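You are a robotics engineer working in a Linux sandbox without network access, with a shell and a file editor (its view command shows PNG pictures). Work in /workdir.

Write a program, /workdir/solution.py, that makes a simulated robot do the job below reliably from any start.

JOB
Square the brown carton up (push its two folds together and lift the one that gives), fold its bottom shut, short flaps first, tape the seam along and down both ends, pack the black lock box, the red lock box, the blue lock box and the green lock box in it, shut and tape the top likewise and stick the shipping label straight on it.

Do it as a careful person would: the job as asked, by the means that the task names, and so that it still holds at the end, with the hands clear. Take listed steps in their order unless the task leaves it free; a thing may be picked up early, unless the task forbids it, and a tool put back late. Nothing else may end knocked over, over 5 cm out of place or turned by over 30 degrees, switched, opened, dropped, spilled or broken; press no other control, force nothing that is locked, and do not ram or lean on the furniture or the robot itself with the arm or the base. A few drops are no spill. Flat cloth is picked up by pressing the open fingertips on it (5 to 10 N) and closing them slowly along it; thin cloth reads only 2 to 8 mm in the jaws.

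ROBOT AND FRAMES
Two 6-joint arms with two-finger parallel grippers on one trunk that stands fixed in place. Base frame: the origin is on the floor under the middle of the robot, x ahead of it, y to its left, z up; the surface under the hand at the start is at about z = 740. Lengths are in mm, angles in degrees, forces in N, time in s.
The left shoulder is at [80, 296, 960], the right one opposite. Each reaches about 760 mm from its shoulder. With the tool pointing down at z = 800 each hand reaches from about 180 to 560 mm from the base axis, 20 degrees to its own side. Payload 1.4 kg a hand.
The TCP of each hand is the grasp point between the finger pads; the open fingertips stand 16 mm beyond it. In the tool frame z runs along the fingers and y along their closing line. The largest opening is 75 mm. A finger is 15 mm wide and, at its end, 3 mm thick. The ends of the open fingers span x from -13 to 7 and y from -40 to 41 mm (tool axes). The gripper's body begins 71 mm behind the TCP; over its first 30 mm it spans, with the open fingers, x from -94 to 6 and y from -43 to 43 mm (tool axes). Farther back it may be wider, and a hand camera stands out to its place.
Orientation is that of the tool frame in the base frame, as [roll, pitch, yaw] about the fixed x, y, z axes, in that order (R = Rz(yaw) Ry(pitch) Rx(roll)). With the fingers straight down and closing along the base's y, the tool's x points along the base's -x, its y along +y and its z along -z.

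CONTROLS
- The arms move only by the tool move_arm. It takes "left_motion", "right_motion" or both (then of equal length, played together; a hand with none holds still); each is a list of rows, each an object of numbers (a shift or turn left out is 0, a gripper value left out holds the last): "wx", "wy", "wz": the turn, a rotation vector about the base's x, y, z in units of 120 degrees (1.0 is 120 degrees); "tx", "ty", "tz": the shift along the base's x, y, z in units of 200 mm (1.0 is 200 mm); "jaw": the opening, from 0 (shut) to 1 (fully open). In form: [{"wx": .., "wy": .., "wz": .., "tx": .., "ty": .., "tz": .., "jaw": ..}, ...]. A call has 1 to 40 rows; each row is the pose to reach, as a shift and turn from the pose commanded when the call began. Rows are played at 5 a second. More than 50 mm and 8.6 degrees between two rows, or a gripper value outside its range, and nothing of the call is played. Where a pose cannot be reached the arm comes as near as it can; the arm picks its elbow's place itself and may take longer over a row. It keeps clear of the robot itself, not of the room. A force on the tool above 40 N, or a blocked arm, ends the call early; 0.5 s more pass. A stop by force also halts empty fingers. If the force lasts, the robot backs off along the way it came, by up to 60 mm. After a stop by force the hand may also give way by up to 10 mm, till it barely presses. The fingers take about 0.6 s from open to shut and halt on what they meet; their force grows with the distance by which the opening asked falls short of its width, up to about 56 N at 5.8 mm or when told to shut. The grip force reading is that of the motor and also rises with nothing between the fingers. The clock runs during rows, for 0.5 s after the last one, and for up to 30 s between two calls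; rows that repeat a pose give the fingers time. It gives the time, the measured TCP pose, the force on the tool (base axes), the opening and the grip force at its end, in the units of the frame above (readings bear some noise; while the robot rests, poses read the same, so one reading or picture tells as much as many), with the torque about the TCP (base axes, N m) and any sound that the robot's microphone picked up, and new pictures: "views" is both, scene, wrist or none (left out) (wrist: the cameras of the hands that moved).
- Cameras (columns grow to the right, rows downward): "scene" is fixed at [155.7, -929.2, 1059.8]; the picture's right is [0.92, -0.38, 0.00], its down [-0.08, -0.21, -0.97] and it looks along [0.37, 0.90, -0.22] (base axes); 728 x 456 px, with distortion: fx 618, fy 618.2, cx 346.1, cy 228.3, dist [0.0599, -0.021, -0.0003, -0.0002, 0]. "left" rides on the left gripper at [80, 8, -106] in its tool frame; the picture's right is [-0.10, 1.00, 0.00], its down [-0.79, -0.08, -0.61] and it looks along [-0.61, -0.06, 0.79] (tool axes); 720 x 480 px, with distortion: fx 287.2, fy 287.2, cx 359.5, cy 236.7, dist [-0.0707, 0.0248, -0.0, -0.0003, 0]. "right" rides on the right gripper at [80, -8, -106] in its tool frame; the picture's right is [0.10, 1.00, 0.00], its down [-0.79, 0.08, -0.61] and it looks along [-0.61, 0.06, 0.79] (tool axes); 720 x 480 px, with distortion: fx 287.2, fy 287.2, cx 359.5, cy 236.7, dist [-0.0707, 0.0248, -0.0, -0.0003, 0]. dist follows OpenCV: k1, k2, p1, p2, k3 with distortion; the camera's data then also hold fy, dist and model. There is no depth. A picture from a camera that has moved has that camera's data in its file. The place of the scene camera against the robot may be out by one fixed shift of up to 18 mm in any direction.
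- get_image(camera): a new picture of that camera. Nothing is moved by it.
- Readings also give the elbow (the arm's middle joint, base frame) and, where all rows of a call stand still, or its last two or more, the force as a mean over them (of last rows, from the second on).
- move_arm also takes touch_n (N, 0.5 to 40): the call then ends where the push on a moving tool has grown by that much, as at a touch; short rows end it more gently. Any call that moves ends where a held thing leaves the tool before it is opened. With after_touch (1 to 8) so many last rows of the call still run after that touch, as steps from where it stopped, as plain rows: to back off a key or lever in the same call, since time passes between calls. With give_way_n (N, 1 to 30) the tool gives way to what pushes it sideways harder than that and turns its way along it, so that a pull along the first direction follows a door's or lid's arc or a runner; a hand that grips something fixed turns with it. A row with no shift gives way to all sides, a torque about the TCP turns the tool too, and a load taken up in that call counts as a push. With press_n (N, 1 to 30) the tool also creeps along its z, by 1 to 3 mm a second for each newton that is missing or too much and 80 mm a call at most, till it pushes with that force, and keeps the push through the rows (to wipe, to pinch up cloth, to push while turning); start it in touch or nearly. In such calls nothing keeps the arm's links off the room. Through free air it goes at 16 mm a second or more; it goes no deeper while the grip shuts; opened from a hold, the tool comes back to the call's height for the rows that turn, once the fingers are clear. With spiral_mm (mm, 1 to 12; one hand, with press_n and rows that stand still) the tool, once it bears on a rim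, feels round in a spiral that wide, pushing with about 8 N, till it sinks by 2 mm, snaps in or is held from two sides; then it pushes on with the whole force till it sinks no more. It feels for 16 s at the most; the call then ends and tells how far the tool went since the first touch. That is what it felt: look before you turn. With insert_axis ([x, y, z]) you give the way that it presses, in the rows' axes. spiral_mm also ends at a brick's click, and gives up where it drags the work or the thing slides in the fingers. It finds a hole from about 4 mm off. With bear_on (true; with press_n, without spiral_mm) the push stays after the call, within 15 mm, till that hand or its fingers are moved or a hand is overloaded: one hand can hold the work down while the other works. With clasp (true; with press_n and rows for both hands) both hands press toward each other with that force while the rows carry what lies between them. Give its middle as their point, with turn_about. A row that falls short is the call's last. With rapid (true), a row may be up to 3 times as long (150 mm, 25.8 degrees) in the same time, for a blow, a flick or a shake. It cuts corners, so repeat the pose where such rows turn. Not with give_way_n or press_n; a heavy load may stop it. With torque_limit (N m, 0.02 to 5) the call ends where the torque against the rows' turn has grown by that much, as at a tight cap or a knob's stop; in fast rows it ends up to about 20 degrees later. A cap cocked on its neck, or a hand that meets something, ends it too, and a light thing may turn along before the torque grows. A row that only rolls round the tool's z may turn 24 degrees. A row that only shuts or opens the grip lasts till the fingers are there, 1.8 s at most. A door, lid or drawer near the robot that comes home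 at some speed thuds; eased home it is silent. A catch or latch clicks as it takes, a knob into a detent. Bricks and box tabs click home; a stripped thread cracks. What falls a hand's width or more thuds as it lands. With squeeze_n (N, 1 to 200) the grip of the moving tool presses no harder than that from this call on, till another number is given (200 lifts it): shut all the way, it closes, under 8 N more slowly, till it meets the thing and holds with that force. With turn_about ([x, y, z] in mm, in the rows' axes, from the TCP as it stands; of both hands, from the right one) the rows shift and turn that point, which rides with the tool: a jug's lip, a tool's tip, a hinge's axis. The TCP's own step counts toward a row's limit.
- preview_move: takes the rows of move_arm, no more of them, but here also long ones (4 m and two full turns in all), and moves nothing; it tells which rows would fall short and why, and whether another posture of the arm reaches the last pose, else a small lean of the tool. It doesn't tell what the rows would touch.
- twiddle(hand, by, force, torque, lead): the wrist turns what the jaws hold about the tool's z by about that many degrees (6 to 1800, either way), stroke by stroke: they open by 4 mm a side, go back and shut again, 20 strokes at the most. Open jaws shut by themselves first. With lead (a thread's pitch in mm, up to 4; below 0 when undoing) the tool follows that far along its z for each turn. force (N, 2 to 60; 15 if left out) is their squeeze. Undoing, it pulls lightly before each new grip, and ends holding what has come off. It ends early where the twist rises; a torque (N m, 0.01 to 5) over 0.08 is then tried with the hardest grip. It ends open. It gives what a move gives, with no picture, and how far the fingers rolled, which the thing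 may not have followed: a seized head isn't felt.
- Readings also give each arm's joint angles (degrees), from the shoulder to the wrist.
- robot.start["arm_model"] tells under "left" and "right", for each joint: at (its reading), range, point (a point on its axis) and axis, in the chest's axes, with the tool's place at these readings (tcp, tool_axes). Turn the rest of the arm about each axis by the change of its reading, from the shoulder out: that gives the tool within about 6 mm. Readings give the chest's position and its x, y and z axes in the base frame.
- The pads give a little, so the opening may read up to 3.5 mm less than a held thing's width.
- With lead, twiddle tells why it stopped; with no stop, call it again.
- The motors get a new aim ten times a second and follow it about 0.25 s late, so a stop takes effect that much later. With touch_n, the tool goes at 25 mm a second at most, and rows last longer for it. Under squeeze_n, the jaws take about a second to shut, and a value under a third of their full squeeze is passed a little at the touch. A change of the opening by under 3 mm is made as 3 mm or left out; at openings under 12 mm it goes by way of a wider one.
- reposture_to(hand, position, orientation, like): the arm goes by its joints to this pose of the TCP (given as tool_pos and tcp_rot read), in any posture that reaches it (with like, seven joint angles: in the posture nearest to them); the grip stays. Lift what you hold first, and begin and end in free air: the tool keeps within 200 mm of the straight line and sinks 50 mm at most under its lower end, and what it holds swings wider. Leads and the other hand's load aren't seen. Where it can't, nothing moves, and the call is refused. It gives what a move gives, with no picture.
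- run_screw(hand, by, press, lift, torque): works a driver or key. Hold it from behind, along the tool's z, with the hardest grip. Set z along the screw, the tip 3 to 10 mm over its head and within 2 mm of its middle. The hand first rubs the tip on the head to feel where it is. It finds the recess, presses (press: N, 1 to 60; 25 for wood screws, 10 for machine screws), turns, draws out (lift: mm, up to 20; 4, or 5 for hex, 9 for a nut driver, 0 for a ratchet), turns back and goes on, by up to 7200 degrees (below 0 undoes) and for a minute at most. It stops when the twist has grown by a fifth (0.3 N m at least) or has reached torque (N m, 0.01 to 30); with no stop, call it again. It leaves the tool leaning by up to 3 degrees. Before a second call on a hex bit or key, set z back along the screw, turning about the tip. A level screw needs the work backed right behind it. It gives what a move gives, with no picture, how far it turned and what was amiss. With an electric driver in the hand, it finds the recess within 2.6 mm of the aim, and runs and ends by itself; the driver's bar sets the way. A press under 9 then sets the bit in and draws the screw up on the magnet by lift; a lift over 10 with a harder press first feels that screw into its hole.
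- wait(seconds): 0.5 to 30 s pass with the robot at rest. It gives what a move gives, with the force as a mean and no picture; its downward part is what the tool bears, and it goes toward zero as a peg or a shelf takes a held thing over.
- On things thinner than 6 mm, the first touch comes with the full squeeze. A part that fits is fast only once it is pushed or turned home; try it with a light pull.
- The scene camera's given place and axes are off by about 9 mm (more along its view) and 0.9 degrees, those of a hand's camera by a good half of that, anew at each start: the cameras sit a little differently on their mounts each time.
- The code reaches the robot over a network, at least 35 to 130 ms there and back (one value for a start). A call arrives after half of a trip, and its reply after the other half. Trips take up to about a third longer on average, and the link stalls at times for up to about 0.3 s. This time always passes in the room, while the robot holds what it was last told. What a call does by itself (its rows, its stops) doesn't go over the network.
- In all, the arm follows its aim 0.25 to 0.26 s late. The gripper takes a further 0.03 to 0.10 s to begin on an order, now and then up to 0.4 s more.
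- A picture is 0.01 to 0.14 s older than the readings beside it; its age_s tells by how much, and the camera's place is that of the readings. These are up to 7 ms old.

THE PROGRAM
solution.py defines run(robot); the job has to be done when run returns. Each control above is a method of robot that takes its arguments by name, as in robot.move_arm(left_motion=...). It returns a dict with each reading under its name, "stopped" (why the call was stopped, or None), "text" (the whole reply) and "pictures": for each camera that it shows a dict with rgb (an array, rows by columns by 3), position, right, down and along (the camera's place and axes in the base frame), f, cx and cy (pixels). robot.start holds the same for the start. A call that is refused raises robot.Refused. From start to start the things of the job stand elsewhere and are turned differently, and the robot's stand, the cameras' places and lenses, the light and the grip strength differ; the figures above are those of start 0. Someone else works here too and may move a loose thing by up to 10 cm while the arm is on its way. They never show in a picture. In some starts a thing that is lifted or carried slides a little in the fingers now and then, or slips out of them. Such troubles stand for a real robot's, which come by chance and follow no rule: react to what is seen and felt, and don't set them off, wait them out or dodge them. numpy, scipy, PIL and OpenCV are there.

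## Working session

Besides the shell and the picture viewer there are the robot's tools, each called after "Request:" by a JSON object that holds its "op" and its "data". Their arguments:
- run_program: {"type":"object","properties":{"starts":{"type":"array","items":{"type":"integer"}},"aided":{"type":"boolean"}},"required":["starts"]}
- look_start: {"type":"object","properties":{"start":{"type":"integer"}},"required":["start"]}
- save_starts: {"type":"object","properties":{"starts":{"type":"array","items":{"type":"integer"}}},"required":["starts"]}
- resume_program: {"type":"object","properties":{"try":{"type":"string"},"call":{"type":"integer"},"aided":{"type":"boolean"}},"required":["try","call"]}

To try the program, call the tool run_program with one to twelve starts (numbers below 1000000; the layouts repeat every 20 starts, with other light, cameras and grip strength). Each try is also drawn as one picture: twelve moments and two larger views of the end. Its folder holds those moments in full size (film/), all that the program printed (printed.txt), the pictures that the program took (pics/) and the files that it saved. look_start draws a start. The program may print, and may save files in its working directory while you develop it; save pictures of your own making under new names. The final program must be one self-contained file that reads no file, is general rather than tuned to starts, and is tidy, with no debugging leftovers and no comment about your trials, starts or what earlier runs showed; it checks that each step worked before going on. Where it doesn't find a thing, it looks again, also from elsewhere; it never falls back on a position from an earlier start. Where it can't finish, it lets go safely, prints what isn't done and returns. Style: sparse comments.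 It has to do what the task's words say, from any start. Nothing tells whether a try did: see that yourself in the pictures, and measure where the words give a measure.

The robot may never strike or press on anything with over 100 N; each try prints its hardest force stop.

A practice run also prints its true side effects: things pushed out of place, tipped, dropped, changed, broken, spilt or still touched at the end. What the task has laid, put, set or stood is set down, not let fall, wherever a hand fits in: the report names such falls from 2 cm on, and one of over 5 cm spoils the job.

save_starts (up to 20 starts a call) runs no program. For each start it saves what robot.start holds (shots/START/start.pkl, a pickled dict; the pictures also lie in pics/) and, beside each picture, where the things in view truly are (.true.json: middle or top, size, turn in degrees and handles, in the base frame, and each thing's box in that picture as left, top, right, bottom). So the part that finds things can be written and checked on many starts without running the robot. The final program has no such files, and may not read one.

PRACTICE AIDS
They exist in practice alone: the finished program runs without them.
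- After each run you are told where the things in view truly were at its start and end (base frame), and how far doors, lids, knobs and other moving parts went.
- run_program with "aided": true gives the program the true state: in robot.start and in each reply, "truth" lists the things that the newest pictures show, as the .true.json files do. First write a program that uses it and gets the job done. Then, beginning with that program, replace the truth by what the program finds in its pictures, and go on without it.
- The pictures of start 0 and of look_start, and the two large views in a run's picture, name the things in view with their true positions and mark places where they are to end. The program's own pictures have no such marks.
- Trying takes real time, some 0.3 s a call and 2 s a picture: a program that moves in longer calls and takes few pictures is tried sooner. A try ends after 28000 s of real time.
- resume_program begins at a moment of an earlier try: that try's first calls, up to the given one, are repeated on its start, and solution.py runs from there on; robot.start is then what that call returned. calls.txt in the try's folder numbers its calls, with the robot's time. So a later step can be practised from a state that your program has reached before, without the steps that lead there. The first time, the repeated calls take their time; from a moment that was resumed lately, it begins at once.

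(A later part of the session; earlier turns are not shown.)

```bash
cd /workdir; cat dev/job.py
```

```text
FLAT_OUTLINE = [-122, -261, 0], [122, 110, 36]
TIP_CORNERS = np.array([[x, y, 16.] for x in (-7, 6.5) for y in (-3, 3)])


class Job(Boxes):
    def on_wall(self, angle, x, R):
        """The fingertips under the fold that rises, in the flat carton's frame."""
        angle = np.asarray(angle, float)
        c, s = np.cos(np.radians(angle)), np.sin(np.radians(angle))
        r, out = np.interp(angle, [0, 45, 90, 110], [154.5, 149, 142, 138]), np.interp(angle, [0, 6, 45, 90], [1, 6, 7, 6])
        p = np.stack([0 * c, -109.5 - r * c - out * s, 4 + r * s - out * c], -1)
        return tip_at(p + x * X, turn(X, np.interp(angle, [20, 90], [0, 10])) @ R)

    def plan_square(self, C):
        """A way for the left fingertips in between the layers and a place for the right ones, in the carton's frame."""
        tilt, side, roll, y = combinations([28, 36, 45], np.arange(-50, 31, 10), [90, -90], [10, 40, 70, 95])
        way = np.array([[-136, 0, 80], [-136, 0, 0], [-114, 0, 0], [-112, 0, 3]]) + y[:, None, None] * Y
        pins = tip_at(way, facing(0, tilt, side, roll)[:, None])
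        with self.left.supposing(push=-12 * Z, width=0):
            q = self.left.joints(C @ pins[:, 1])
            borne = np.flatnonzero((self.on_table(apply(C, way[:, -1])) > 8) & (self.left.off_platform(fk('left', q + self.left.ahead(q))) > 0))
        bonus = 4 * (roll > 0) - tilt / 10 - np.abs(side + 15) / 8 - np.abs(y - 40) / 30
        left = self.ranked('left', C @ pins[borne], ('carton', 'table'), 0, bonus[borne], count=40)
        tilt, side, yaw, x = combinations([-10, 0, 10, 20, 30, 40], [3, 10], [-30, -15, 0, 15, 30], [-30, -15, 0, 15, 30])
        R = facing(yaw, tilt, side)
        arcs = self.on_wall([0, 0, 10, 30, 60, 90, 115, 135], x[:, None, None], R[:, None])
        arcs[:, :2, :3, 3] += [[0, -6, 90], [0, -6, 0]]
        right = self.ranked('right', C @ arcs, ('carton', 'table'), 0, -np.abs(yaw) / 6 - np.abs(tilt - 10) / 12 - np.abs(x + 15) / 20, count=40)
        score, i, j = self.pair({'left': C @ pins[borne][:, [0] + [3] * 7], 'right': C @ arcs}, {'left': left, 'right': right})
        print('square', placing(C), left[:1], right[:1], score)  # dev
        return (pins[borne[i]], x[j], R[j]) if score > 18 and self.plan_stand(carton_pose(*placing(C) - [6, 0, 0]))[0] > -3 else None

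    def flat_place(self):
        """A place to which the flat carton can be drawn and where, with few boxes moved, there is room to square it up."""
        C, blocks, fixed = self.flat, self.blocks, ('carton', 'platform', *COLOURS)
        moves = np.transpose(combinations(np.arange(-100, 221, 20), np.arange(-100, 181, 20), np.arange(-60, 61, 10)))
        goals, lagging = (pose(apply(C, -75 * Y) + moves * [1, 1, 0], turn(Z, moves[:, 2] * share) @ C[:3, :3]) @ pose(75 * Y) for share in (1, .3))
        room, off = self.room_for(goals, *FLAT_OUTLINE, fixed), np.array([placing(G) for G in goals]) - FLAT_PLACE
        crowd = sum(self.box_gap(inv(goals) @ B, [block(pose(), *FLAT_OUTLINE)]) < 20 for B in self.boxes.values())
        cost = norm(moves * [1, 1, 2], axis=1) / 2 + norm(off * [1, .7, 2.5], axis=1) + 5 * np.maximum(np.abs(off[:, 2]) - 12, 0) + 40 * crowd
        usable = np.flatnonzero((room > 8) & (goals[:, 0, 3] > 448) & (self.on_table(apply(goals, [-122, 40, 0])) > 20))
        least, t = min(self.room_for(C, *FLAT_OUTLINE, fixed) - 2, 8), np.linspace(0, 1, 8)
        free = (goals[i] for i in usable[np.argsort((cost - 3 * np.minimum(room, 25))[usable])[:400]]
                if self.room_for(np.r_[blend(C, goals[i], t), blend(C, lagging[i], t)], *FLAT_OUTLINE, fixed).min() > least)
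        self.blocks = {name: b for name, b in blocks.items() if name not in COLOURS}
        G = next((G for G, attempt in zip(free, range(10)) if self.plan_square(G) and self.plan_square(shifted(G, -12 * X))), None)
        self.blocks = blocks
        return G

    def slide_flat(self):
        """Moves the boxes that are in the way, then the flat carton to a better place."""
        G = self.flat_place()
        if G is None:
            raise Failed('no room to square the carton up')
        way = [block(F, [-135, -275, 0], [130, 120, 36]) for F in blend(self.flat, G, [.3, .65, 1])]
        for colour in sorted(COLOURS, key=lambda c: self.box_gap(self.boxes[c], way)):
            if self.box_gap(self.boxes[colour], way) < 5 or not self.plan_square(G):
                self.move_box(colour, self.free_places(colour, [*way, block(G, [-190, -270, 0], [140, 150, 36])]))
        self.find_flat()
        if not near(self.flat, G, 8, 4):
            self.drag_flat(G)
            self.put_flat(G)
            self.find_flat()

    def drag_flat(self, G):
        """Spread fingertips, pressed on the flat carton, draw it to G."""
        C = self.flat
        azimuth, tilt, x, y = combinations(np.arange(-120, 121, 20), np.arange(-20, 61, 10), [-25, 0, 25], [-110, -75, -40])
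        holds = inv(C) @ tip_at(apply(C, np.c_[x, y, 0 * x + 8]), facing(azimuth, tilt))
        ways = shifted(blend(C, G, [0, 0, .5, 1, 1]) @ holds[:, None], np.outer([50, 0, 0, 0, 50], Z))
        ease = -np.abs(tilt) / 5 - np.hypot(x, y + 75) / 15
        self.park(*HANDS)
        found = [(score, h, i) for h in HANDS for score, i in self.ranked(h, ways, ('carton', 'table'), 70, ease, False, 8, 20)]
        if not found:
            raise Failed('the flat carton is out of reach')
        score, h, i = max(found)
        print('drag', placing(C), placing(G), h, score, azimuth[i], tilt[i], x[i], y[i])  # dev
        way, along = ways[i], unit(ways[i, 3, :3, 3] - ways[i, 1, :3, 3] + 1e-6)
        self.travel(**{h: way[0]}, jaw={h: 70})
        self.go(**{h: shifted(way[1], 3 * Z)}, speed=60)
        self.go(**{h: way[1]}, rows=4, push={h: -8 * Z})
        self.stay(h, push={h: 2 * along - 8 * Z})
        self.go(**{h: way[2:4]}, speed=40, spin=15, hold=1)
        for pull in (3.5, 5, 6.5, 8):
            if 4 < self.arms[h].lag @ along < 45:
                self.go(**{h: way[3]}, rows=3, push={h: pull * along - 8 * Z}, hold=1)
        self.stay(h, push={h: 0 * Z})
        self.go(**{h: way[4]})

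    def skim(self, h, T, force, height):
        """Feels for the table at T, then holds the fingertips this far above it. Gives by how much the table seems higher than it is."""
        self.go(**{h: shifted(T, [[0, 0, 40], [0, 0, 5]])}, speed=55)
        self.go(**{h: T}, rows=4, push={h: -force * Z})
        table = np.clip(self.arms[h].tip[2] - TABLE, -2, 5)
        self.go(**{h: shifted(T, (table + height + 4) * Z)}, rows=3, push={h: 0 * Z})
        self.go(**{h: shifted(T, (table + height) * Z)}, hold=1)
        print('skim', h, round(table, 1), self.arms[h].tip[2] - TABLE)  # dev
        return table

    def pin_down(self, pin, height):
        """The left fingertips slide in over the lower layer and press. Gives how high they then rest."""
        table = self.skim('left', pin[1], 12, height)
        self.go(left=shifted(pin[2], (table + height) * Z), speed=25)
        self.go(left=pin[3], rows=4, push={'left': -12 * Z})
        print('pin', height, round(table, 1), round(self.left.tip[2] - TABLE - table, 1), apply(inv(self.flat), self.left.tip))  # dev
        return self.left.tip[2] - TABLE - table

    def lift_fold(self, at, toward):
        """Presses the right fingertips against the far fold and lifts it by friction; harder where it slips off."""
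        start = shifted(at(0)[0], -6 * self.flat[:3, 1] - 3 * Z)
        for force in (5, 6.5, 8):
            edge = shifted(at(0), (self.skim('right', start, 6, 1.5) - 1.5) * Z)
            push = force * unit((toward - start[:3, 3]) * [1, 1, 0])
            self.go(left=self.left.goal, right=edge, speed=10, push={'right': push, 'left': -12 * Z - push / 2})
            self.go(right=at(6), speed=35, push={'right': push + 1.5 * Z})
            self.go(right=at(12, 20, 30), speed=35)
            self.state('lift', force, self.right.exerted() @ self.flat[:3, :3], self.right.lag @ self.flat[:3, :3])  # dev
            if self.right.exerted() @ unit(push) > .4 * force:
                return True
            self.go(right=shifted(start, 70 * Z), push={'right': 0 * Z})
        return False

    def raise_walls(self, x, R, toward):
        """Lifts the far fold, over the upright until the walls stay square. False where they do not follow."""
        C, shape, squared = self.flat, carton_shape(True, FLAP), False
        at = lambda *angles: C @ self.on_wall(angles, x, R)
        if not self.lift_fold(at, toward):
            return False
        self.go(right=at(40, 50, 60), speed=60, push={'right': C[:3, 1]})
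        self.state()  # dev
        for hold in (55, 90, 120):
            self.go(right=at(*np.linspace(60, 138, 8)[1:]), speed=110, hold=hold, push={'right': -Z})
            self.go(left=self.left.goal, right=at(*np.linspace(138, 60, 8)[1:]), speed=70, hold=2, push={'right': 0 * Z}, views='wrist')
            views = self.seen()
            fits = [shape.fit(views, [*placing(C @ pose(WIDE / 2 * np.sin(np.radians(s)) * Y)), s, 0, 0, 0, 0]) for s in range(-28, 21, 8)]
            p, share, length = max(fits, key=lambda f: f[1] * f[2])
            print('walls', p, share, length, self.wall_angle())  # dev
            squared = share > .55 and length > 600
            if not squared or p[3] > -2:
                break
        if squared:
            self.shear = p[3]
            self.put_carton(carton_pose(*p[:3]))
        return squared

    def square(self):
        """Holds the lower layer down and lifts the fold that gives; once more where the walls sink back."""
        height = 4.5
        for attempt in range(14):
            flat = self.carton is None
            if not flat:
                self.find_carton()
                self.flat = place(self.carton_place) @ pose(-WIDE / 2 * np.sin(np.radians(self.shear)) * Y)
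                print('shear', self.shear)  # dev
                if self.shear > -4 - attempt / 2:
                    return
            plan, find = self.plan_square(self.flat), self.find_flat if flat else self.find_carton
            if plan is None and not flat:
                return
            if plan is None or flat and abs(placing(self.flat)[2]) > 21 + 4 * attempt + 15 * self.doubt:
                self.slide_flat()
                continue
            pin, x, R = plan
            self.make_room([block(self.flat, [-130, -115, 0], [155, 115, 36])])
            if not self.arrive({'left': self.flat @ pin[0], 'right': self.flat @ shifted(self.on_wall(0, x, R), [0, -6, 90])}, find, jaw={h: 0 for h in HANDS}):
                continue
            pin = self.flat @ pin
            rise = self.pin_down(pin, height)
            squared = 1.3 < rise < 5.2 and self.raise_walls(x, R, pin[3, :3, 3])
            self.go(left=shifted(pin[3], -70 * pin[3, :3, 2]), right=self.above('right', 40), push={'left': 0 * Z})
            height += .9 * (rise < 1.3) - .8 * (rise > 5.2)
            if not squared:
                find()
        raise Failed('the carton cannot be squared up')

    def on_flap(self, side, angles, along, R, r=62.):
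        """Tool poses with the shut fingertips on the outside of a flap."""
        F = self.carton @ flap_pose(side, np.asarray(angles, float))
        return tip_at(apply(F, np.stack(np.broadcast_arrays(6., along, r), -1)), R, [-1.5, 0, 12])

    def plan_stand(self, K, below=FLAP, sag=4.):
        """How good a hold there is, the carton's way from lying to standing at the work place, the hand for it and that hand's way."""
        goal, t = carton_pose(*placing(self.work), TALL / 2 + below), np.linspace(0, 1, 9)[1:]
        start = bearing(K[:3, 1]) - 90
        y, swing, roll, off = combinations([-50, -25, 0, 25, 50], [-55, -45, -30, -15, 0, 15, 30, 45, 55], [90, -90], [0, -10, -20])
        path = pose(blend(K, goal, t)[:, :3, 3], turn(Z, start + np.interp(t, [.2, 1], [0, wrap(bearing(goal[:3, 0]) - start, 180)])) @ turn(Y, 90 * t - 90))
        path = shifted(path, (TABLE + np.interp(t, [.3, .6], [0, 15]) - apply(path[:, None], outline(below))[..., 2].min(-1))[:, None] * Z)
        end = pose(goal[:3, 3], path[-1:, :3, :3])
        grips = pose(y[:, None] * Y + 54 * Z, turn(X, swing) @ DOWN @ turn(Z, roll))
        first = K @ pose(flap_pose(0, 0)[:3, 3]) @ pose(54 * Z, turn(-Y, off)) @ pose(-54 * Z) @ grips
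        carried = np.r_[path, end, end] @ flap_pose(0, np.r_[np.interp(t, [0, .4], [-12, -sag]), -sag, 0]) @ grips[:, None]
        ways = np.concatenate([(first @ pose(-55 * Z))[:, None], first[:, None], carried, carried[:, -1:] @ pose(-45 * Z)], 1)
        flaps = [b for name, b in carton_blocks(K, (0, 0, 0, 0), below).items() if 'flap' in name]
        rests, found = {h: self.aside(h)[None] for h in HANDS}, []
        for h in HANDS:
            free = np.flatnonzero(np.min([block_gap(*self.arms[h].balls(first, 30), *b) for b in flaps], 0) > 2)
            bonus = (off / 4 - np.abs(y) / 20 - np.abs(swing) / 20)[free]
            found += [(score, h, free[i]) for score, i in self.ranked(h, ways[free], ('carton', *COLOURS), 20, bonus, count=80)
                      if self.arm_gap(**{**rests, h: ways[free[i]]}, widths=(36, 36)).min() > -2]
        score, h, i = max(found, default=(-99, None, 0))
        self.info = round(score, 1), y[i], swing[i], roll[i], off[i]  # dev
        return score, path, h, ways[i]

    def lying_places(self, below):
        """Places at which the carton can lie before it is stood up, best first."""
        places = [self.work @ pose(x * X) for x in (36, 56, 76)]
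        return sorted(places, key=lambda F: -min(self.plan_stand(carton_pose(*placing(F)), below)[0], 6))

    def stand_up(self):
        """Takes the lying carton by its upper long flap, lets it swing under the hand and stands it at the work place."""
        score, path, h, way = self.plan_stand(self.carton, self.below)
        if score < (5 if self.doubt else -3):
            better = self.lying_places(self.below)[0]
            if not near(place(self.carton_place), better, 12, 5) and self.shift_carton(better):
                return
            if score < -3:
                raise Failed('no hold to stand the carton up by')
        print('stand', h, self.info)  # dev
        self.make_room([block(K, *outline(self.below)[[0, -1]]) for K in path])
        self.park(self.other(h).hand)
        if not self.arrive({h: way[0]}, self.find_carton, jaw={h: 36}):
            return
        self.go(**{h: way[1]}, speed=60)
        self.stay(h, jaw={h: 0}, hold=4, squeeze_n=25)
        if 1 < self.arms[h].width < 6:
            self.put_carton(carton_pose(*placing(self.work), TALL / 2 + self.below), below=self.below)
            self.go(**{h: way[2:-3]}, speed=100, spin=30, hold=3)
            self.go(**{h: way[-3]}, speed=30)
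            self.go(**{h: way[-2]}, spin=20, hold=2)
            self.state(self.arms[h].width)  # dev
            if self.arms[h].width < 1:
                raise Failed('the carton has left the fingers')
        self.stay(h, jaw={h: 36}, hold=3)
        self.go(**{h: self.arms[h].goal @ pose(-45 * Z)}, speed=80)
        self.find_carton()

    def clasp(self, path, legs, goal, below, force=11.):
        """Takes the carton's end walls between two fingertips at the first of these frames and carries it through the others. False where out of reach."""
        azimuth, tilt, roll = combinations(np.arange(-60, 61, 15), np.arange(30, 80, 7), np.arange(0, 360, 15))
        ways, ranks, points = {}, {}, {}
        for h, s in SIDE.items():
            R = facing(azimuth - 90 * s, tilt, 0, roll)
            depth = s * R[:, 1] @ TIP_CORNERS.T
            points[h], depth = TIP_CORNERS[depth.argmin(1)], np.sort(depth, 1)
            holds = tip_at(s * LONG / 2 * Y, R, points[h])
            aside = shifted(holds, 25 * s * Y)
            ways[h] = np.concatenate([path @ holds[:, None], path[[0, -1]] @ aside[:, None]], 1)
            body = hand_balls(h, 0)
            off = s * apply(holds[:, None], body[:, :3])[..., 1] - body[:, 3] - LONG / 2
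            free = np.flatnonzero((off > .1 * (16 - body[:, 2]) - 4).all(1))
            bonus = 6 * np.minimum(depth[:, 1] - depth[:, 0], 1.5) - np.abs(azimuth) / 20 - np.maximum(tilt - 58, 0)
            ranks[h] = [(score, free[i]) for score, i in self.ranked(h, ways[h][free], ('carton', *self.packed), 0, bonus[free], count=40)]
        score, *chosen = self.pair(ways, ranks)
        if chosen[0] is None:
            return False
        print('lay', score, [(azimuth[i], tilt[i], roll[i]) for i in chosen], [r[0] for r in ranks.values()])  # dev
        at = lambda k: {h: ways[h][i, k] for h, i in zip(HANDS, chosen)}
        inward = lambda k, n: {h: -n * s * path[k, :3, 1] for h, s in SIDE.items()}
        if not self.arrive(at(-2), self.find_carton, jaw={h: 0 for h in HANDS}):
            return True
        for h, i in zip(HANDS, chosen):
            self.arms[h].point = points[h][i]
        self.go(**at(0), speed=25)
        for leg, hold in (([0], 1), *legs):
            self.go(**at(leg), speed=28, spin=12, rows=8, push=inward(leg[-1], force), hold=hold)
            self.state(self.count, self.left.lag, self.right.lag)  # dev
            if abs(norm(self.left.tip - self.right.tip) - LONG) > 18:
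                raise Failed('the carton has left the fingertips')
        self.go(**at(len(path) - 1), rows=6, push=inward(-1, 0))
        self.go(**at(-1), speed=50)
        self.left.point = self.right.point = TIP
        self.put_carton(goal, OPEN if below != self.below else self.flaps.values(), below)
        self.find_carton()
        return True

    def shift_carton(self, F):
        """Slides the carton over the table to a place, between both hands or, where they do not reach, with a push toward it."""
        height = max(self.carton[2, 3], TABLE + 70)
        start = place(self.carton_place)
        moved = lambda G, K=self.carton: G @ inv(start) @ K
        self.make_room([self.zone, block(moved(F), *outline(self.below)[[0, -1]])])
        if self.clasp(shifted(blend(start, F, [0, .5, 1]), (height - TABLE) * Z), [([1, 2], 2)], moved(F), self.below):
            return True
        half, top = np.array([WIDE, LONG, 0]) / 2, self.below + TALL + FLAP * (not self.shut)
        body = np.transpose(combinations(np.linspace(-58, 58, 6), np.linspace(-93, 93, 9), np.linspace(18, top - 16, 8), [21]))
        touches = np.array([[*(heading(a) + s * heading(a + 90)) * half + max(self.below + 15, 50) * Z, *heading(a)] for a in SIDES for s in (-.75, 0, .75)])
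        worth = lambda G: -np.dot(apart(G, F), [.3, 1.2])
        plan = not self.lying and self.plan_nudge('carton', start, 0 * Z, body, touches, [25, 45, 70], worth, worth(start) + 3)
        if plan:
            self.park(*HANDS)
            self.nudge(plan, lambda G: self.put_carton(moved(G), self.flaps.values(), self.below), self.find_carton)
        return bool(plan)

    def lay_down(self, pivot=-40.):
        """Lifts the standing carton off its middle, so that it swings over, and lays it down with its open end near."""
        self.make_room([self.zone])
        for F in self.lying_places(2):
            goal = carton_pose(*placing(F))
            path = blend(self.carton @ pose(pivot * X), goal @ pose(-pivot * X, turn(Y, 90)), [0, .3, .4, 1, 1])
            path[1:-1, 2, 3] = TABLE + np.array([156, 178, 134])
            if self.clasp(path, [([1, 2], 8), ([3, 4], 0)], goal, 2):
                return
        if not self.shift_carton(self.work):
            raise Failed('no hold to turn the carton by')

    def set_up(self):
        """Brings the carton to stand at the work place, with the end that is to be worked on up."""
        for attempt in range(8):
            if self.lying:
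                self.stand_up()
            elif self.taped and self.below == FLAP:
                self.lay_down()
            elif near(place(self.carton_place), self.work, 45, 10) or not self.shift_carton(self.work):
                return
        raise Failed('the carton does not stand in its place')
```

```bash
cd /workdir; cat dev/boxes.py dev/pack.py dev/main.py
```

```text
BOX_MASS, FLAT_PLACE = .2, np.array([465., -90, 0])
BOX_BALLS = np.array([[x, y, 18, 18] for x in (-30, 0, 30) for y in (-10, 10)] +
                     [[x, y, z, 5] for x in (-43, 0, 43) for y in (-23.5, 23.5) for z in (5, 31)])
BOX_TOUCHES = np.array([[*(heading(a) + s * heading(a + 90)) * BOX / 2 + 18 * Z, *heading(a)] for a in SIDES for s in (-.7, 0, .7)])


def box_grip(lean, offset, way_round=0, depth=17):
    """The tool in a box's frame, its fingers on the long sides."""
    lean, offset, way_round, depth = np.broadcast_arrays(lean, offset, way_round, depth)
    return pose(R=turn(Z, way_round)) @ tip_at(np.stack([offset, 0 * offset, BOX[2] - depth], -1), turn(-Y, lean) @ axes(-Z, x=X))


LEAN, OFFSET, WAY_ROUND, ASKEW = combinations(np.arange(-60, 61, 10), [-20, 0, 20], [0, 180], np.arange(-24, 25, 8))
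BOX_GRIPS = box_grip(LEAN, OFFSET, WAY_ROUND, 20)


def over(T):
    """Short ways down to these tool poses."""
    return np.stack([shifted(T @ pose(-35 * Z), 25 * Z), shifted(T, 24 * Z), T], -3)


def askew(side):
    return pose(18 * Z, turn(X, side)) @ pose(-18 * Z)


class Boxes(Seeing):
    """Finds room on the table and moves the lock boxes."""

    def room_for(self, F, lo, hi, skip):
        """How far a footprint at the places F stays from the other things."""
        P = apply(F[..., None, :, :], ring(rectangle(lo[0], hi[0], lo[1], hi[1], 12), 10))
        return np.min([block_gap(P, 0, *b) for name, b in self.blocks.items() if not name.startswith(('table', *skip))], 0)

    def besides(self, thing):
        return [b for name, b in self.blocks.items() if not name.startswith(('table', thing, *self.packed))]

    def box_gap(self, B, blocks):
        P = apply(B[..., None, :, :], BOX_BALLS[:, :3])
        return np.min([block_gap(P, BOX_BALLS[:, 3], *b) for b in blocks], 0)

    def choose_work_place(self):
        """Where the carton is to stand, and what has to stay free for it."""
        x, y, yaw = combinations([410, 425, 440], np.arange(-165, -84, 10), [WORK_YAW])
        F = pose(np.c_[x, y, 0 * x + TABLE], turn(Z, yaw))
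        skip = ('carton', 'platform', *COLOURS)
        room = np.minimum(self.room_for(F, [-90, -120], [155, 120], skip), 50) + np.minimum(self.room_for(F, [-30, -200], [30, 0], (*skip, 'gun')), 50)
        edge = self.on_table(apply(F[:, None], rectangle(-90, 90, -115, 115))).min(1)
        self.work = F[np.argmax(room + np.minimum(edge, 20) * 3 - np.hypot(x - 425, y + 135) / 3)]
        self.zone = block(self.work, [-95, -125, 0], [155, 125, 36])
        print('work', placing(self.work), room.max(), edge.max())  # dev
        self.make_room([self.zone], [block(place(FLAT_PLACE), [-190, -275, 0], [135, 125, 36])])

    def make_room(self, blocks, spare=()):
        for colour in sorted(set(COLOURS) - set(self.packed), key=lambda c: self.box_gap(self.boxes[c], blocks)):
            if self.box_gap(self.boxes[colour], blocks) < 5:
                self.move_box(colour, self.free_places(colour, [*blocks, *spare]))

    def free_places(self, colour, avoid=(), grip=None):
        """Places for a box on the table, best first; with a grip, those at which the right hand can take it so."""
        x, y, yaw = combinations(np.arange(235, 690, 25), np.arange(-385, 400, 25), np.arange(0, 360 if grip is not None else 180, 20))
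        B = pose(np.c_[x, y, 0 * x + TABLE], turn(Z, yaw))
        room = self.box_gap(B, [self.zone, *avoid, *self.besides(colour)])
        sides = self.box_gap(B[:, None] @ pose([[0, 30, 0], [0, -30, 0]]), self.besides(colour)).min(1)
        usable = (room > 18) & (sides > 0) & (self.on_table(B[:, :3, 3]) > 60)
        B, bonus = B[usable], np.minimum(room, 50)[usable] / 10
        if grip is None:
            handy = [np.abs(norm(B[:, :2, 3] - [60, 300 * SIDE[h]], axis=1) - 380) / 40 + np.abs(B[:, 1, 3] - 150) / 60 - bonus for h in HANDS]
            return B[np.transpose([np.argsort(cost)[:160:4] for cost in handy]).ravel()]
        return B[[i for score, i in self.right_holds(colour, B @ grip, bonus + np.minimum(B[:, 1, 3], 0) / 25)[:120:2]]]

    def right_holds(self, colour, T, bonus, most=15):
        """Ranks tool poses at which the right hand is to take a box while the left arm stands aside."""
        with self.left.supposing(q=self.left.joints(self.aside('left'))):
            return self.ranked('right', over(T), (colour, 'table'), 75, bonus, False, most)

    def hold_box(self, h, grip):
        self.grip = grip
        self.arms[h].hold(grip, BOX_BALLS, 18 * Z, BOX_MASS)

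    def take_box(self, h, colour, grip, side=0):
        """False where the box is no longer where it was, or is missed."""
        arm, above = self.arms[h], over(self.boxes[colour] @ askew(side) @ grip)[0]
        if not self.arrive({h: above}, lambda views: self.find_box(colour, views), jaw={h: 75}):
            return False
        B, share, length = BOX_TOP.carried([v for v in self.seen() if v.hand == h], self.boxes[colour], [8, 8, 5, .1, .1, 3], np.zeros((1, 6)))
        print('   close', (B - self.boxes[colour])[:3, 3], round(share, 2), round(length))  # dev
        way = over((B if share > .8 and length > 200 else self.boxes[colour]) @ askew(side) @ grip)
        if arm.room(way).min() < 1:
            return False
        self.go(**{h: way[1:]}, speed=60, hold=1)
        if norm(arm.lag) < 12:
            self.stay(h, jaw={h: 0}, hold=4, squeeze_n=20)
        if not 51 < arm.width < 59 + abs(side) / 2.5:
            self.stay(h, jaw={h: 75}, hold=2)
            self.go(**{h: way[1::-1]}, speed=70)
            return False
        del self.blocks[colour]
        self.carrying = colour
        self.hold_box(h, grip)
        self.go(**{h: way[1::-1]}, speed=70, hold=1, views='wrist')
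        self.check_box(h)
        return True

    def check_box(self, h):
        """Looks how the box sits in the fingers."""
        arm = self.arms[h]
        if arm.width < 45:
            raise Failed(f'the {self.carrying} box has left the fingers')
        B, slips = arm.now @ inv(self.grip), [[x, 0, z, 0, 0, 0] for x in (0, -8, 8) for z in (0, -6)]
        seen, share, length = BOX_TOP.carried(self.seen(False), B, [10, 1.5, 5, 1.5, 6, 1.5], slips)
        print('   in hand', self.carrying, (inv(B) @ seen)[:3, 3], rotvec((inv(B) @ seen)[:3, :3]), round(share, 2), round(length))  # dev
        if share > .8 and length > 100:
            along = B @ pose(apply(inv(B) @ seen, 36 * Z) * X)
            self.hold_box(h, inv(along if near(along @ pose(36 * Z), seen @ pose(36 * Z), 5, 6) else seen) @ arm.now)
        self.show_box(h, self.carrying)  # dev

    def holds(self, h, colour, B, count=200):
        """The grips by which a hand can take a box that lies at B, best first."""
        ease = -np.abs(ASKEW) - np.abs(LEAN) / 15 - np.abs(OFFSET) / 10
        return self.ranked(h, over(B @ askew(ASKEW) @ BOX_GRIPS), (colour, 'table'), 75, ease, False, 8, count)

    def plan_move(self, colour, places):
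        options = []
        for h in HANDS:
            found = self.holds(h, colour, self.boxes[colour])
            if not found or not len(places):
                continue
            score, i = np.array(found[:40]).T
            k, j = combinations(np.arange(len(i)), np.arange(2 * len(places)))
            i, goals = i.astype(int)[k], places[j // 2] @ pose(R=turn(Z, 180. * (j % 2)))
            options += [(s, h, BOX_GRIPS[i[n]], ASKEW[i[n]], goals[n])
                        for s, n in self.ranked(h, over(goals @ BOX_GRIPS[i]), (colour, 'table'), 70, score[k] - j / 24, False, count=20)[:1]]
        return max(options, key=lambda o: o[0], default=None)

    def plan_nudge(self, name, F, middle, balls, touches, lengths, worth, least):
        """The push or pull with shut fingers, at one of the touches (point, way out), that leaves the thing at F at the place of most worth."""
        P, middle, points, options = apply(F, balls[:, :3]), apply(F, middle), apply(F, touches[:, :3]), []
        gyration, top = .66 * np.sqrt(((points - middle)[:, :2] ** 2).sum(1).mean()), (P[:, 2] + balls[:, 3]).max() - 6
        azimuth, tilt, roll = combinations(np.arange(-120, 121, 20), np.arange(-20, 61, 10), [0, 90, -90])
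        R = facing(azimuth, tilt, 0, roll)
        for k, length in zip(*combinations(np.arange(len(points)), lengths)):
            out = heading(bearing(F[:3, :3] @ touches[k, 3:]))
            lever = np.cross(out, points[k] - middle)[2] / gyration
            slide = length / 4 / (1 + lever ** 2)
            step = pose(middle - slide * out, turn(Z, np.degrees(slide * lever / gyration))) @ pose(-middle)
            moves = np.array([np.linalg.matrix_power(step, n) for n in (0, 0, 1, 2, 3, 4, 4, 4)])
            moved = apply(moves[:, None], P)
            gaps = np.min([block_gap(moved, balls[:, 3], *b) for b in self.besides(name)], 0)
            value = worth(moves[-1] @ F) if gaps.min() > min(gaps[0], 5) - 1 and self.on_table(apply(moves[-1], middle)) > 60 else least
            overhang = (top - points[k, 2]) * np.maximum(R[:, :, 2] @ out / -R[:, 2, 2], 0)
            tips = points[k] + (overhang[:, None] + [20, 20, 10, 10, 10, 10, 24, 24])[..., None] * out + np.outer([50, 0, 0, 0, 0, 0, 0, 50], Z)
            for h in HANDS if value > least else ():
                ways = tip_at(apply(moves, tips), R[:, None])
                i = np.flatnonzero(self.arms[h].room(ways[:, [0, 1, 6]]).min(1) > 2)
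                i = i[ball_gap(*self.arms[h].balls(ways[i][:, [0, 1, 6]], 0), moved[[0, 1, 6]], balls[:, 3]).min(1) > 2]
                options += [(value + score, h, ways[i[j]], moves[-1] @ F)
                            for score, j in self.ranked(h, ways[i], (name,), 0, -(np.abs(tilt) / 10 + overhang / 5)[i], False, 8, 1)[:1]]
        print('nudge', name, placing(F), len(options), [(o[0], o[1], placing(o[3])) for o in sorted(options, key=lambda o: -o[0])[:1]])  # dev
        return max(options, key=lambda o: o[0])[1:] if options else None

    def nudge(self, plan, put, find):
        h, way, goal = plan
        if self.arrive({h: way[0]}, find, jaw={h: 0}):
            self.go(**{h: way[1]}, speed=60)
            self.go(**{h: way[2:6]}, speed=30, push={h: unit(way[5, :3, 3] - way[4, :3, 3])}, hold=1)
            self.go(**{h: way[6:]}, speed=60, push={h: 0 * Z})
            put(goal)
            find()

    def nudge_box(self, colour):
        """Pushes a box that the fingers cannot take as it lies to where they can. False where no push does that."""
        worth = lambda B: max([score for h in HANDS for score, i in self.holds(h, colour, B, 1)], default=-99)
        plan = self.plan_nudge(colour, self.boxes[colour], 18 * Z, BOX_BALLS, BOX_TOUCHES, [25, 50], worth, -99)
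        if plan:
            self.nudge(plan, partial(self.put_box, colour), partial(self.find_box, colour))
        return bool(plan)

    def move_box(self, colour, places):
        """Sets a box down at one of these places, the earlier the better. False where it cannot be done."""
        for attempt in range(5):
            self.park(*HANDS)
            plan = self.plan_move(colour, places)
            if plan is None:
                if not (len(places) and self.nudge_box(colour)):
                    break
                continue
            score, h, grip, side, goal = plan
            print('move', colour, h, score, side, placing(goal))  # dev
            if self.take_box(h, colour, grip, side):
                self.set_box(h, goal)
                return True
        return False

    def set_box(self, h, goal):
        colour = self.carrying
        self.travel(**{h: over(goal @ self.grip)[0]}, views='wrist')
        self.check_box(h)
        way = over(goal @ self.grip)
        self.go(**{h: way[1:]}, speed=50, hold=1)
        self.put_box(colour, goal)
        self.release(h, 75)
        self.go(**{h: way[1::-1]}, speed=80, hold=1, views='wrist')
        self.find_box(colour, self.seen())


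SLOTS = ((False, 1), (False, -1), (True, 1), (True, -1))


class PackJob(FoldJob):
    def inside(self, x, y, z, tilt, yaw):
        """A box in the carton, by its middle and that middle's height over the floor."""
        x, y, z, tilt, yaw = np.broadcast_arrays(x, y, z + FLOOR - TALL / 2 - self.below, tilt, yaw)
        return self.carton @ pose(np.stack([x, y, z], -1), turn(-Y, tilt) @ turn(Z, yaw)) @ pose(-18 * Z)

    def in_carton(self, B):
        return apply(inv(self.carton), apply(B, 18 * Z))

    def slot_ways(self, slot, grips):
        """For each grip, the best way of lowering a box into a corner of the carton: score, grip, the box's way and the least gap on it."""
        (far, end), arm = slot, self.right
        x, y, tilt, way_round, layer = (a[:, None] for a in combinations(
            [22, 28, 34] if far else [-18, -12, -6], [54] if end > 0 else np.arange(-60, -46, 3), [10, 15, 20] if far else [-4, 0, 4], [90, -90], [0, 37]))
        share, heights = np.array([0, .35, .75, 1, 1]), np.array([195, 145, 100, 62, 21]) + layer * np.array([0, 0, 0, .4, 1])
        B = self.inside(x * share, y * (.6 + .4 * share), heights + np.abs(tilt) / 2, 15 + (tilt - 15) * np.minimum(1.6 * share, 1), way_round)
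        walls = [b for name, b in self.blocks.items() if name.startswith(('carton wall', 'carton flap', *self.packed))]
        loose = self.box_gap(B, walls).min(1)
        usable = (layer[:, 0] > 0) == (loose[layer[:, 0] == 0].max() < -3)
        others = tuple(name for name in self.blocks if not name.startswith(('carton wall', 'carton flap', 'leaflet', *self.packed)))
        found = []
        for grip in grips:
            room = arm.room(B @ grip).min(1)
            i = np.flatnonzero((room > 1) & usable)
            if len(i):
                with arm.supposing(held=NOTHING):
                    gap = self.clearance('right', B[i] @ grip, others, 63, True).min(1)
                score = np.minimum(gap, 7) + np.minimum(loose[i], 7) + np.minimum(room[i], 8) / 2 - np.abs(tilt[i, 0]) / 10 - x[i, 0] * (not far) / 8
                k = score.argmax()
                found.append((score[k], grip, B[i[k]], min(gap[k], loose[i[k]])))
                self.info = np.array([gap[k], loose[i[k]], room[i[k]], x[i[k], 0], y[i[k], 0], tilt[i[k], 0], way_round[i[k], 0], layer[i[k], 0]])  # dev
        if not found:
            raise Failed('no way into the carton')
        return sorted(found, key=lambda f: -f[0])

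    def draw_near(self, colour):
        """The shut fingers draw a box to the near wall."""
        x, y, z = self.in_carton(self.boxes[colour])
        tilt, lean, off, way_round = (a[:, None] for a in combinations([0, 4, 8, 12], np.arange(0, 25, 4), np.arange(-20, 21, 5), [90, -90]))
        tips = np.stack(np.broadcast_arrays([x + 20, x + 42, x + 42, -16, -6, -6], (y + off) * [.6, 1, 1, 1, 1, .6], z + np.array([150, 40, 6, 6, 40, 150])), -1)
        ways = self.carton @ tip_at(tips, turn(-Y, np.maximum(tilt, [8, 0, 0, 0, 0, 0])) @ turn(Z, way_round) @ turn(-Y, lean) @ axes(-Z, x=X))
        gap = self.clearance('right', ways, ('carton inside', colour), 0, True).min(1)
        aside = np.maximum(np.abs(off - way_round / 15) - 8, 0)[:, 0]
        i = np.argmax(np.where(self.right.room(ways).min(1) > 1, np.minimum(gap, 6) - aside / 2, -99))
        print('draw', gap[i], [a[i, 0] for a in (tilt, lean, off, way_round)])  # dev
        if not self.arrive({'right': ways[i, 0]}, self.find_carton, jaw={'right': 0}):
            return
        self.go(right=ways[i, 1:3], speed=90, hold=1)
        if norm(self.right.lag) < 12:
            self.go(right=ways[i, 3], speed=35, push={'right': -self.carton[:3, 0]}, hold=2)
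            self.state('drawn', apply(inv(self.carton), self.right.tip), self.right.exerted())  # dev
            self.go(right=ways[i, 4:], speed=110, push={'right': 0 * Z})
            self.put_box(colour, self.inside(-45, y, 18, 0, 90))
        else:
            self.go(right=ways[i, 1::-1], speed=110)

    def look_inside(self):
        """Finds the carton and the boxes on its floor anew."""
        self.find_carton()
        K, unseen = self.carton, list(self.packed)
        panels = [(K @ flap_pose(side, 0), K @ flap_pose(side, angle), (LONG if side % 180 == 0 else WIDE) / 2) for side, angle in self.flaps.items()]
        for look in ((250, 85, 0), (260, 75, 50), (260, 75, -50)):
            for view in self.watch(apply(K, -10 * Z), ('right',), *look) if unseen else ():
                view.hide(pose(), [np.r_[apply(W, [[0, -a, -TALL], [0, a, -TALL]]), apply(F, [[0, -a, FLAP], [0, a, FLAP]])]
                                   for W, F, a in panels if apply(inv(W), view.T[:3, 3])[0] > 0], 3)
                for colour in list(unseen):
                    others = [self.boxes[c][:2, 3] for c in self.packed if c != colour]
                    right = lambda p: all(norm(p[:2] - q) > 48 for q in others) and (np.abs(self.in_carton(place(p))[:2]) < [55, 85]).all()
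                    p = PACKED_TOP.spot([view], placing(self.boxes[colour]), (.75, 100), 60, np.arange(-45, 46, 7.5), right)
                    print('   inside', self.count, colour, [(round(f[1], 2), round(f[2])) for f in PACKED_TOP.fits])  # dev
                    if p is not None:
                        self.put_box(colour, place(p, TABLE + FLOOR))
                        unseen.remove(colour)
        self.show_packed()  # dev
        print('unseen', unseen)  # dev

    def pack_box(self, colour, slot):
        lean, offset = combinations([16, 20, 24], [-28, -20, -12, -4, 4])
        for attempt in range(8):
            self.set_up()
            options = [(o[0] - abs(apply(o[1], TIP)[0]) / 30, o[1]) for o in self.slot_ways(slot, box_grip(lean, offset, 0, 16))]
            score, grips = map(np.array, zip(*sorted((o for o in options if o[0] > max(o[0] for o in options) - 1.5), key=lambda o: -o[0])))
            both = (pose(R=turn(Z, [0, 180.]))[:, None] @ grips).reshape(-1, 4, 4)
            found = self.right_holds(colour, self.boxes[colour] @ both, np.tile(score, 2), 10)
            if not found:
                if not self.move_box(colour, self.free_places(colour, [block(self.carton, *outline(self.below)[[0, -1]])], grips[0])):
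                    break
                continue
            twin, i = divmod(found[0][1], len(grips))
            self.put_box(colour, self.boxes[colour] @ pose(R=turn(Z, 180. * twin)))
            self.park('left')
            if self.take_box('right', colour, grips[i]):
                if self.enter(slot, -2 - 3 * attempt):
                    return
                self.set_box('right', self.boxes[colour])
        raise Failed(f'the {colour} box cannot be packed')

    def enter(self, slot, least):
        """Lowers the box in the hand into the carton. False where there is no way in as it sits in the fingers."""
        for attempt in range(5):
            score, grip, way, gap = self.slot_ways(slot, [self.grip])[0]
            print('slot', self.carrying, round(score, 1), self.info, apply(grip, TIP), rotvec(grip[:3, :3] @ axes(-Z, x=X).T))  # dev
            if gap < least:
                return False
            there = self.arrive({'right': way[0] @ grip}, self.find_carton)
            self.check_box('right')
            if there and near(grip, self.grip, 3, 3):
                way = way @ self.grip
                self.go(right=way[1:4], speed=70, spin=25)
                if norm(self.right.lag) < 12:
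                    self.leave_box(way)
                    return True
                self.go(right=way[2::-1], speed=70, spin=25)
                self.inspect_carton()
        return False

    def leave_box(self, way):
        colour = self.carrying
        self.go(right=way[4], speed=40, hold=1)
        self.show_box('right', colour)  # dev
        B = self.right.now @ inv(self.grip)
        self.release('right', 63)
        self.put_box(colour, place([*apply(B, 18 * Z)[:2], bearing(B[:3, 0])], TABLE + FLOOR))
        self.packed.append(colour)
        self.go(right=way[3::-1], speed=110)

    def seek_box(self, colour):
        """Finds a box that has left the fingers, on the table or in the carton."""
        with suppress(Failed):
            self.find_box(colour)
        if self.taped and (np.abs(self.in_carton(self.boxes[colour])[:2]) < [WIDE / 2, LONG / 2]).all():
            self.packed.append(colour)
            self.look_inside()

    def pack(self):
        for colour, (far, end) in zip(COLOURS, SLOTS):
            if colour not in self.packed:
                self.pack_box(colour, (far, end))
                if far:
                    self.look_inside()
            for attempt in range(3):
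                if not far and len(self.packed) < 3 and -36 < self.in_carton(self.boxes[colour])[0] < 20:
                    self.draw_near(colour)
                    self.look_inside()


class Packer(LabelJob):
    def back_off(self, h):
        arm, height = self.arms[h], 70
        if arm.load is None:
            arm.point = TIP
            if arm.gripping:
                self.stay(h, jaw={h: arm.width + 24}, hold=2)
        if self.carton is not None and (np.abs(apply(inv(self.carton), arm.tip)[:2]) < [WIDE / 2, LONG / 2]).all():
            height = max(height, self.carton[2, 3] + TALL / 2 + FLAP + 30 - arm.tip[2])
        for goal in (lambda: self.above(h, 15) @ pose(-15 * Z), lambda: self.above(h, height)):
            with suppress(Failed):
                self.go(**{h: goal()}, speed=60)

    def recover(self):
        """Takes the force off, backs both hands away, sets down what they hold and finds what may have moved."""
        thing, lost = self.carrying, False
        h = 'left' if self.left.load else 'right'
        self.stay(*HANDS, push={h: 0 * Z for h in HANDS}, hold=3)
        if thing not in (None, 'label') and self.arms[h].width < 15:
            F = place(placing(self.arms[h].now @ inv(self.grip)))
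            self.put_gun(F @ ON_EDGE[0]) if thing == 'gun' else self.put_box(thing, F)
            self.release(h, 0)
            lost = True
        for hand in HANDS:
            self.back_off(hand)
        if self.carton is not None:
            with suppress(Failed):
                self.inspect_carton()
        if thing == 'gun':
            self.find_gun() if lost else self.lay_gun(self.gun)
        elif thing in COLOURS:
            self.seek_box(thing) if lost else self.set_box(h, self.boxes[thing])
        self.park(*HANDS)

    def seal(self, end):
        """Folds the upper end shut and tapes it; once more where the tape broke."""
        for last in (False, True):
            if self.taped == end:
                self.ready_gun()
                self.find_carton()
                self.set_up()
                self.fold()
                self.fetch_gun()
                self.tape(last)
                self.lay_gun(self.gun)
        self.find_carton()
        print('sealed', self.taped, self.shut)  # dev
        if not self.shut:
            self.taped = end
            raise Failed('the tape does not hold')

    def turn_over(self):
        self.ready_gun()
        self.set_up()

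    def steps(self):
        return (('looking the table over', self.survey), ('making room', self.choose_work_place), ('squaring the carton up', self.square),
                ('standing it on end', self.set_up), ('folding and taping the bottom', partial(self.seal, 0)), ('turning it over', self.turn_over),
                ('packing the boxes', self.pack), ('folding and taping the top', partial(self.seal, 1)), ('labelling', self.put_label_on),
                ('putting the tape gun back', self.return_gun), ('clearing the hands', lambda: self.park(*HANDS)))

    def work_through(self):
        steps, trouble = self.steps(), (Failed, self.robot.Refused)
        for k, (name, step) in enumerate(steps):
            if not self.first <= k < self.last: continue  # dev
            for self.doubt in range(5):
                try:
                    print('STEP', k, name, self.count, self.reply['time'], round(time.process_time()))  # dev
                    step()
                    break
                except trouble as reason:
                    print(f'Trouble with {name}: {reason}')
                    print('TROUBLE at', self.count)  # dev
                for retry in range(2):
                    with suppress(*trouble):
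                        self.recover()
                        break
                    print('RECOVERY failed', self.count)  # dev
            else:
                with suppress(*trouble):
                    if self.carrying == 'label':
                        self.put_label_back()
                    self.park(*HANDS)
                return print('Not done: ' + ', '.join(name for name, step in steps[k:]))
        print('DONE', self.count, self.reply['time'])  # dev
```

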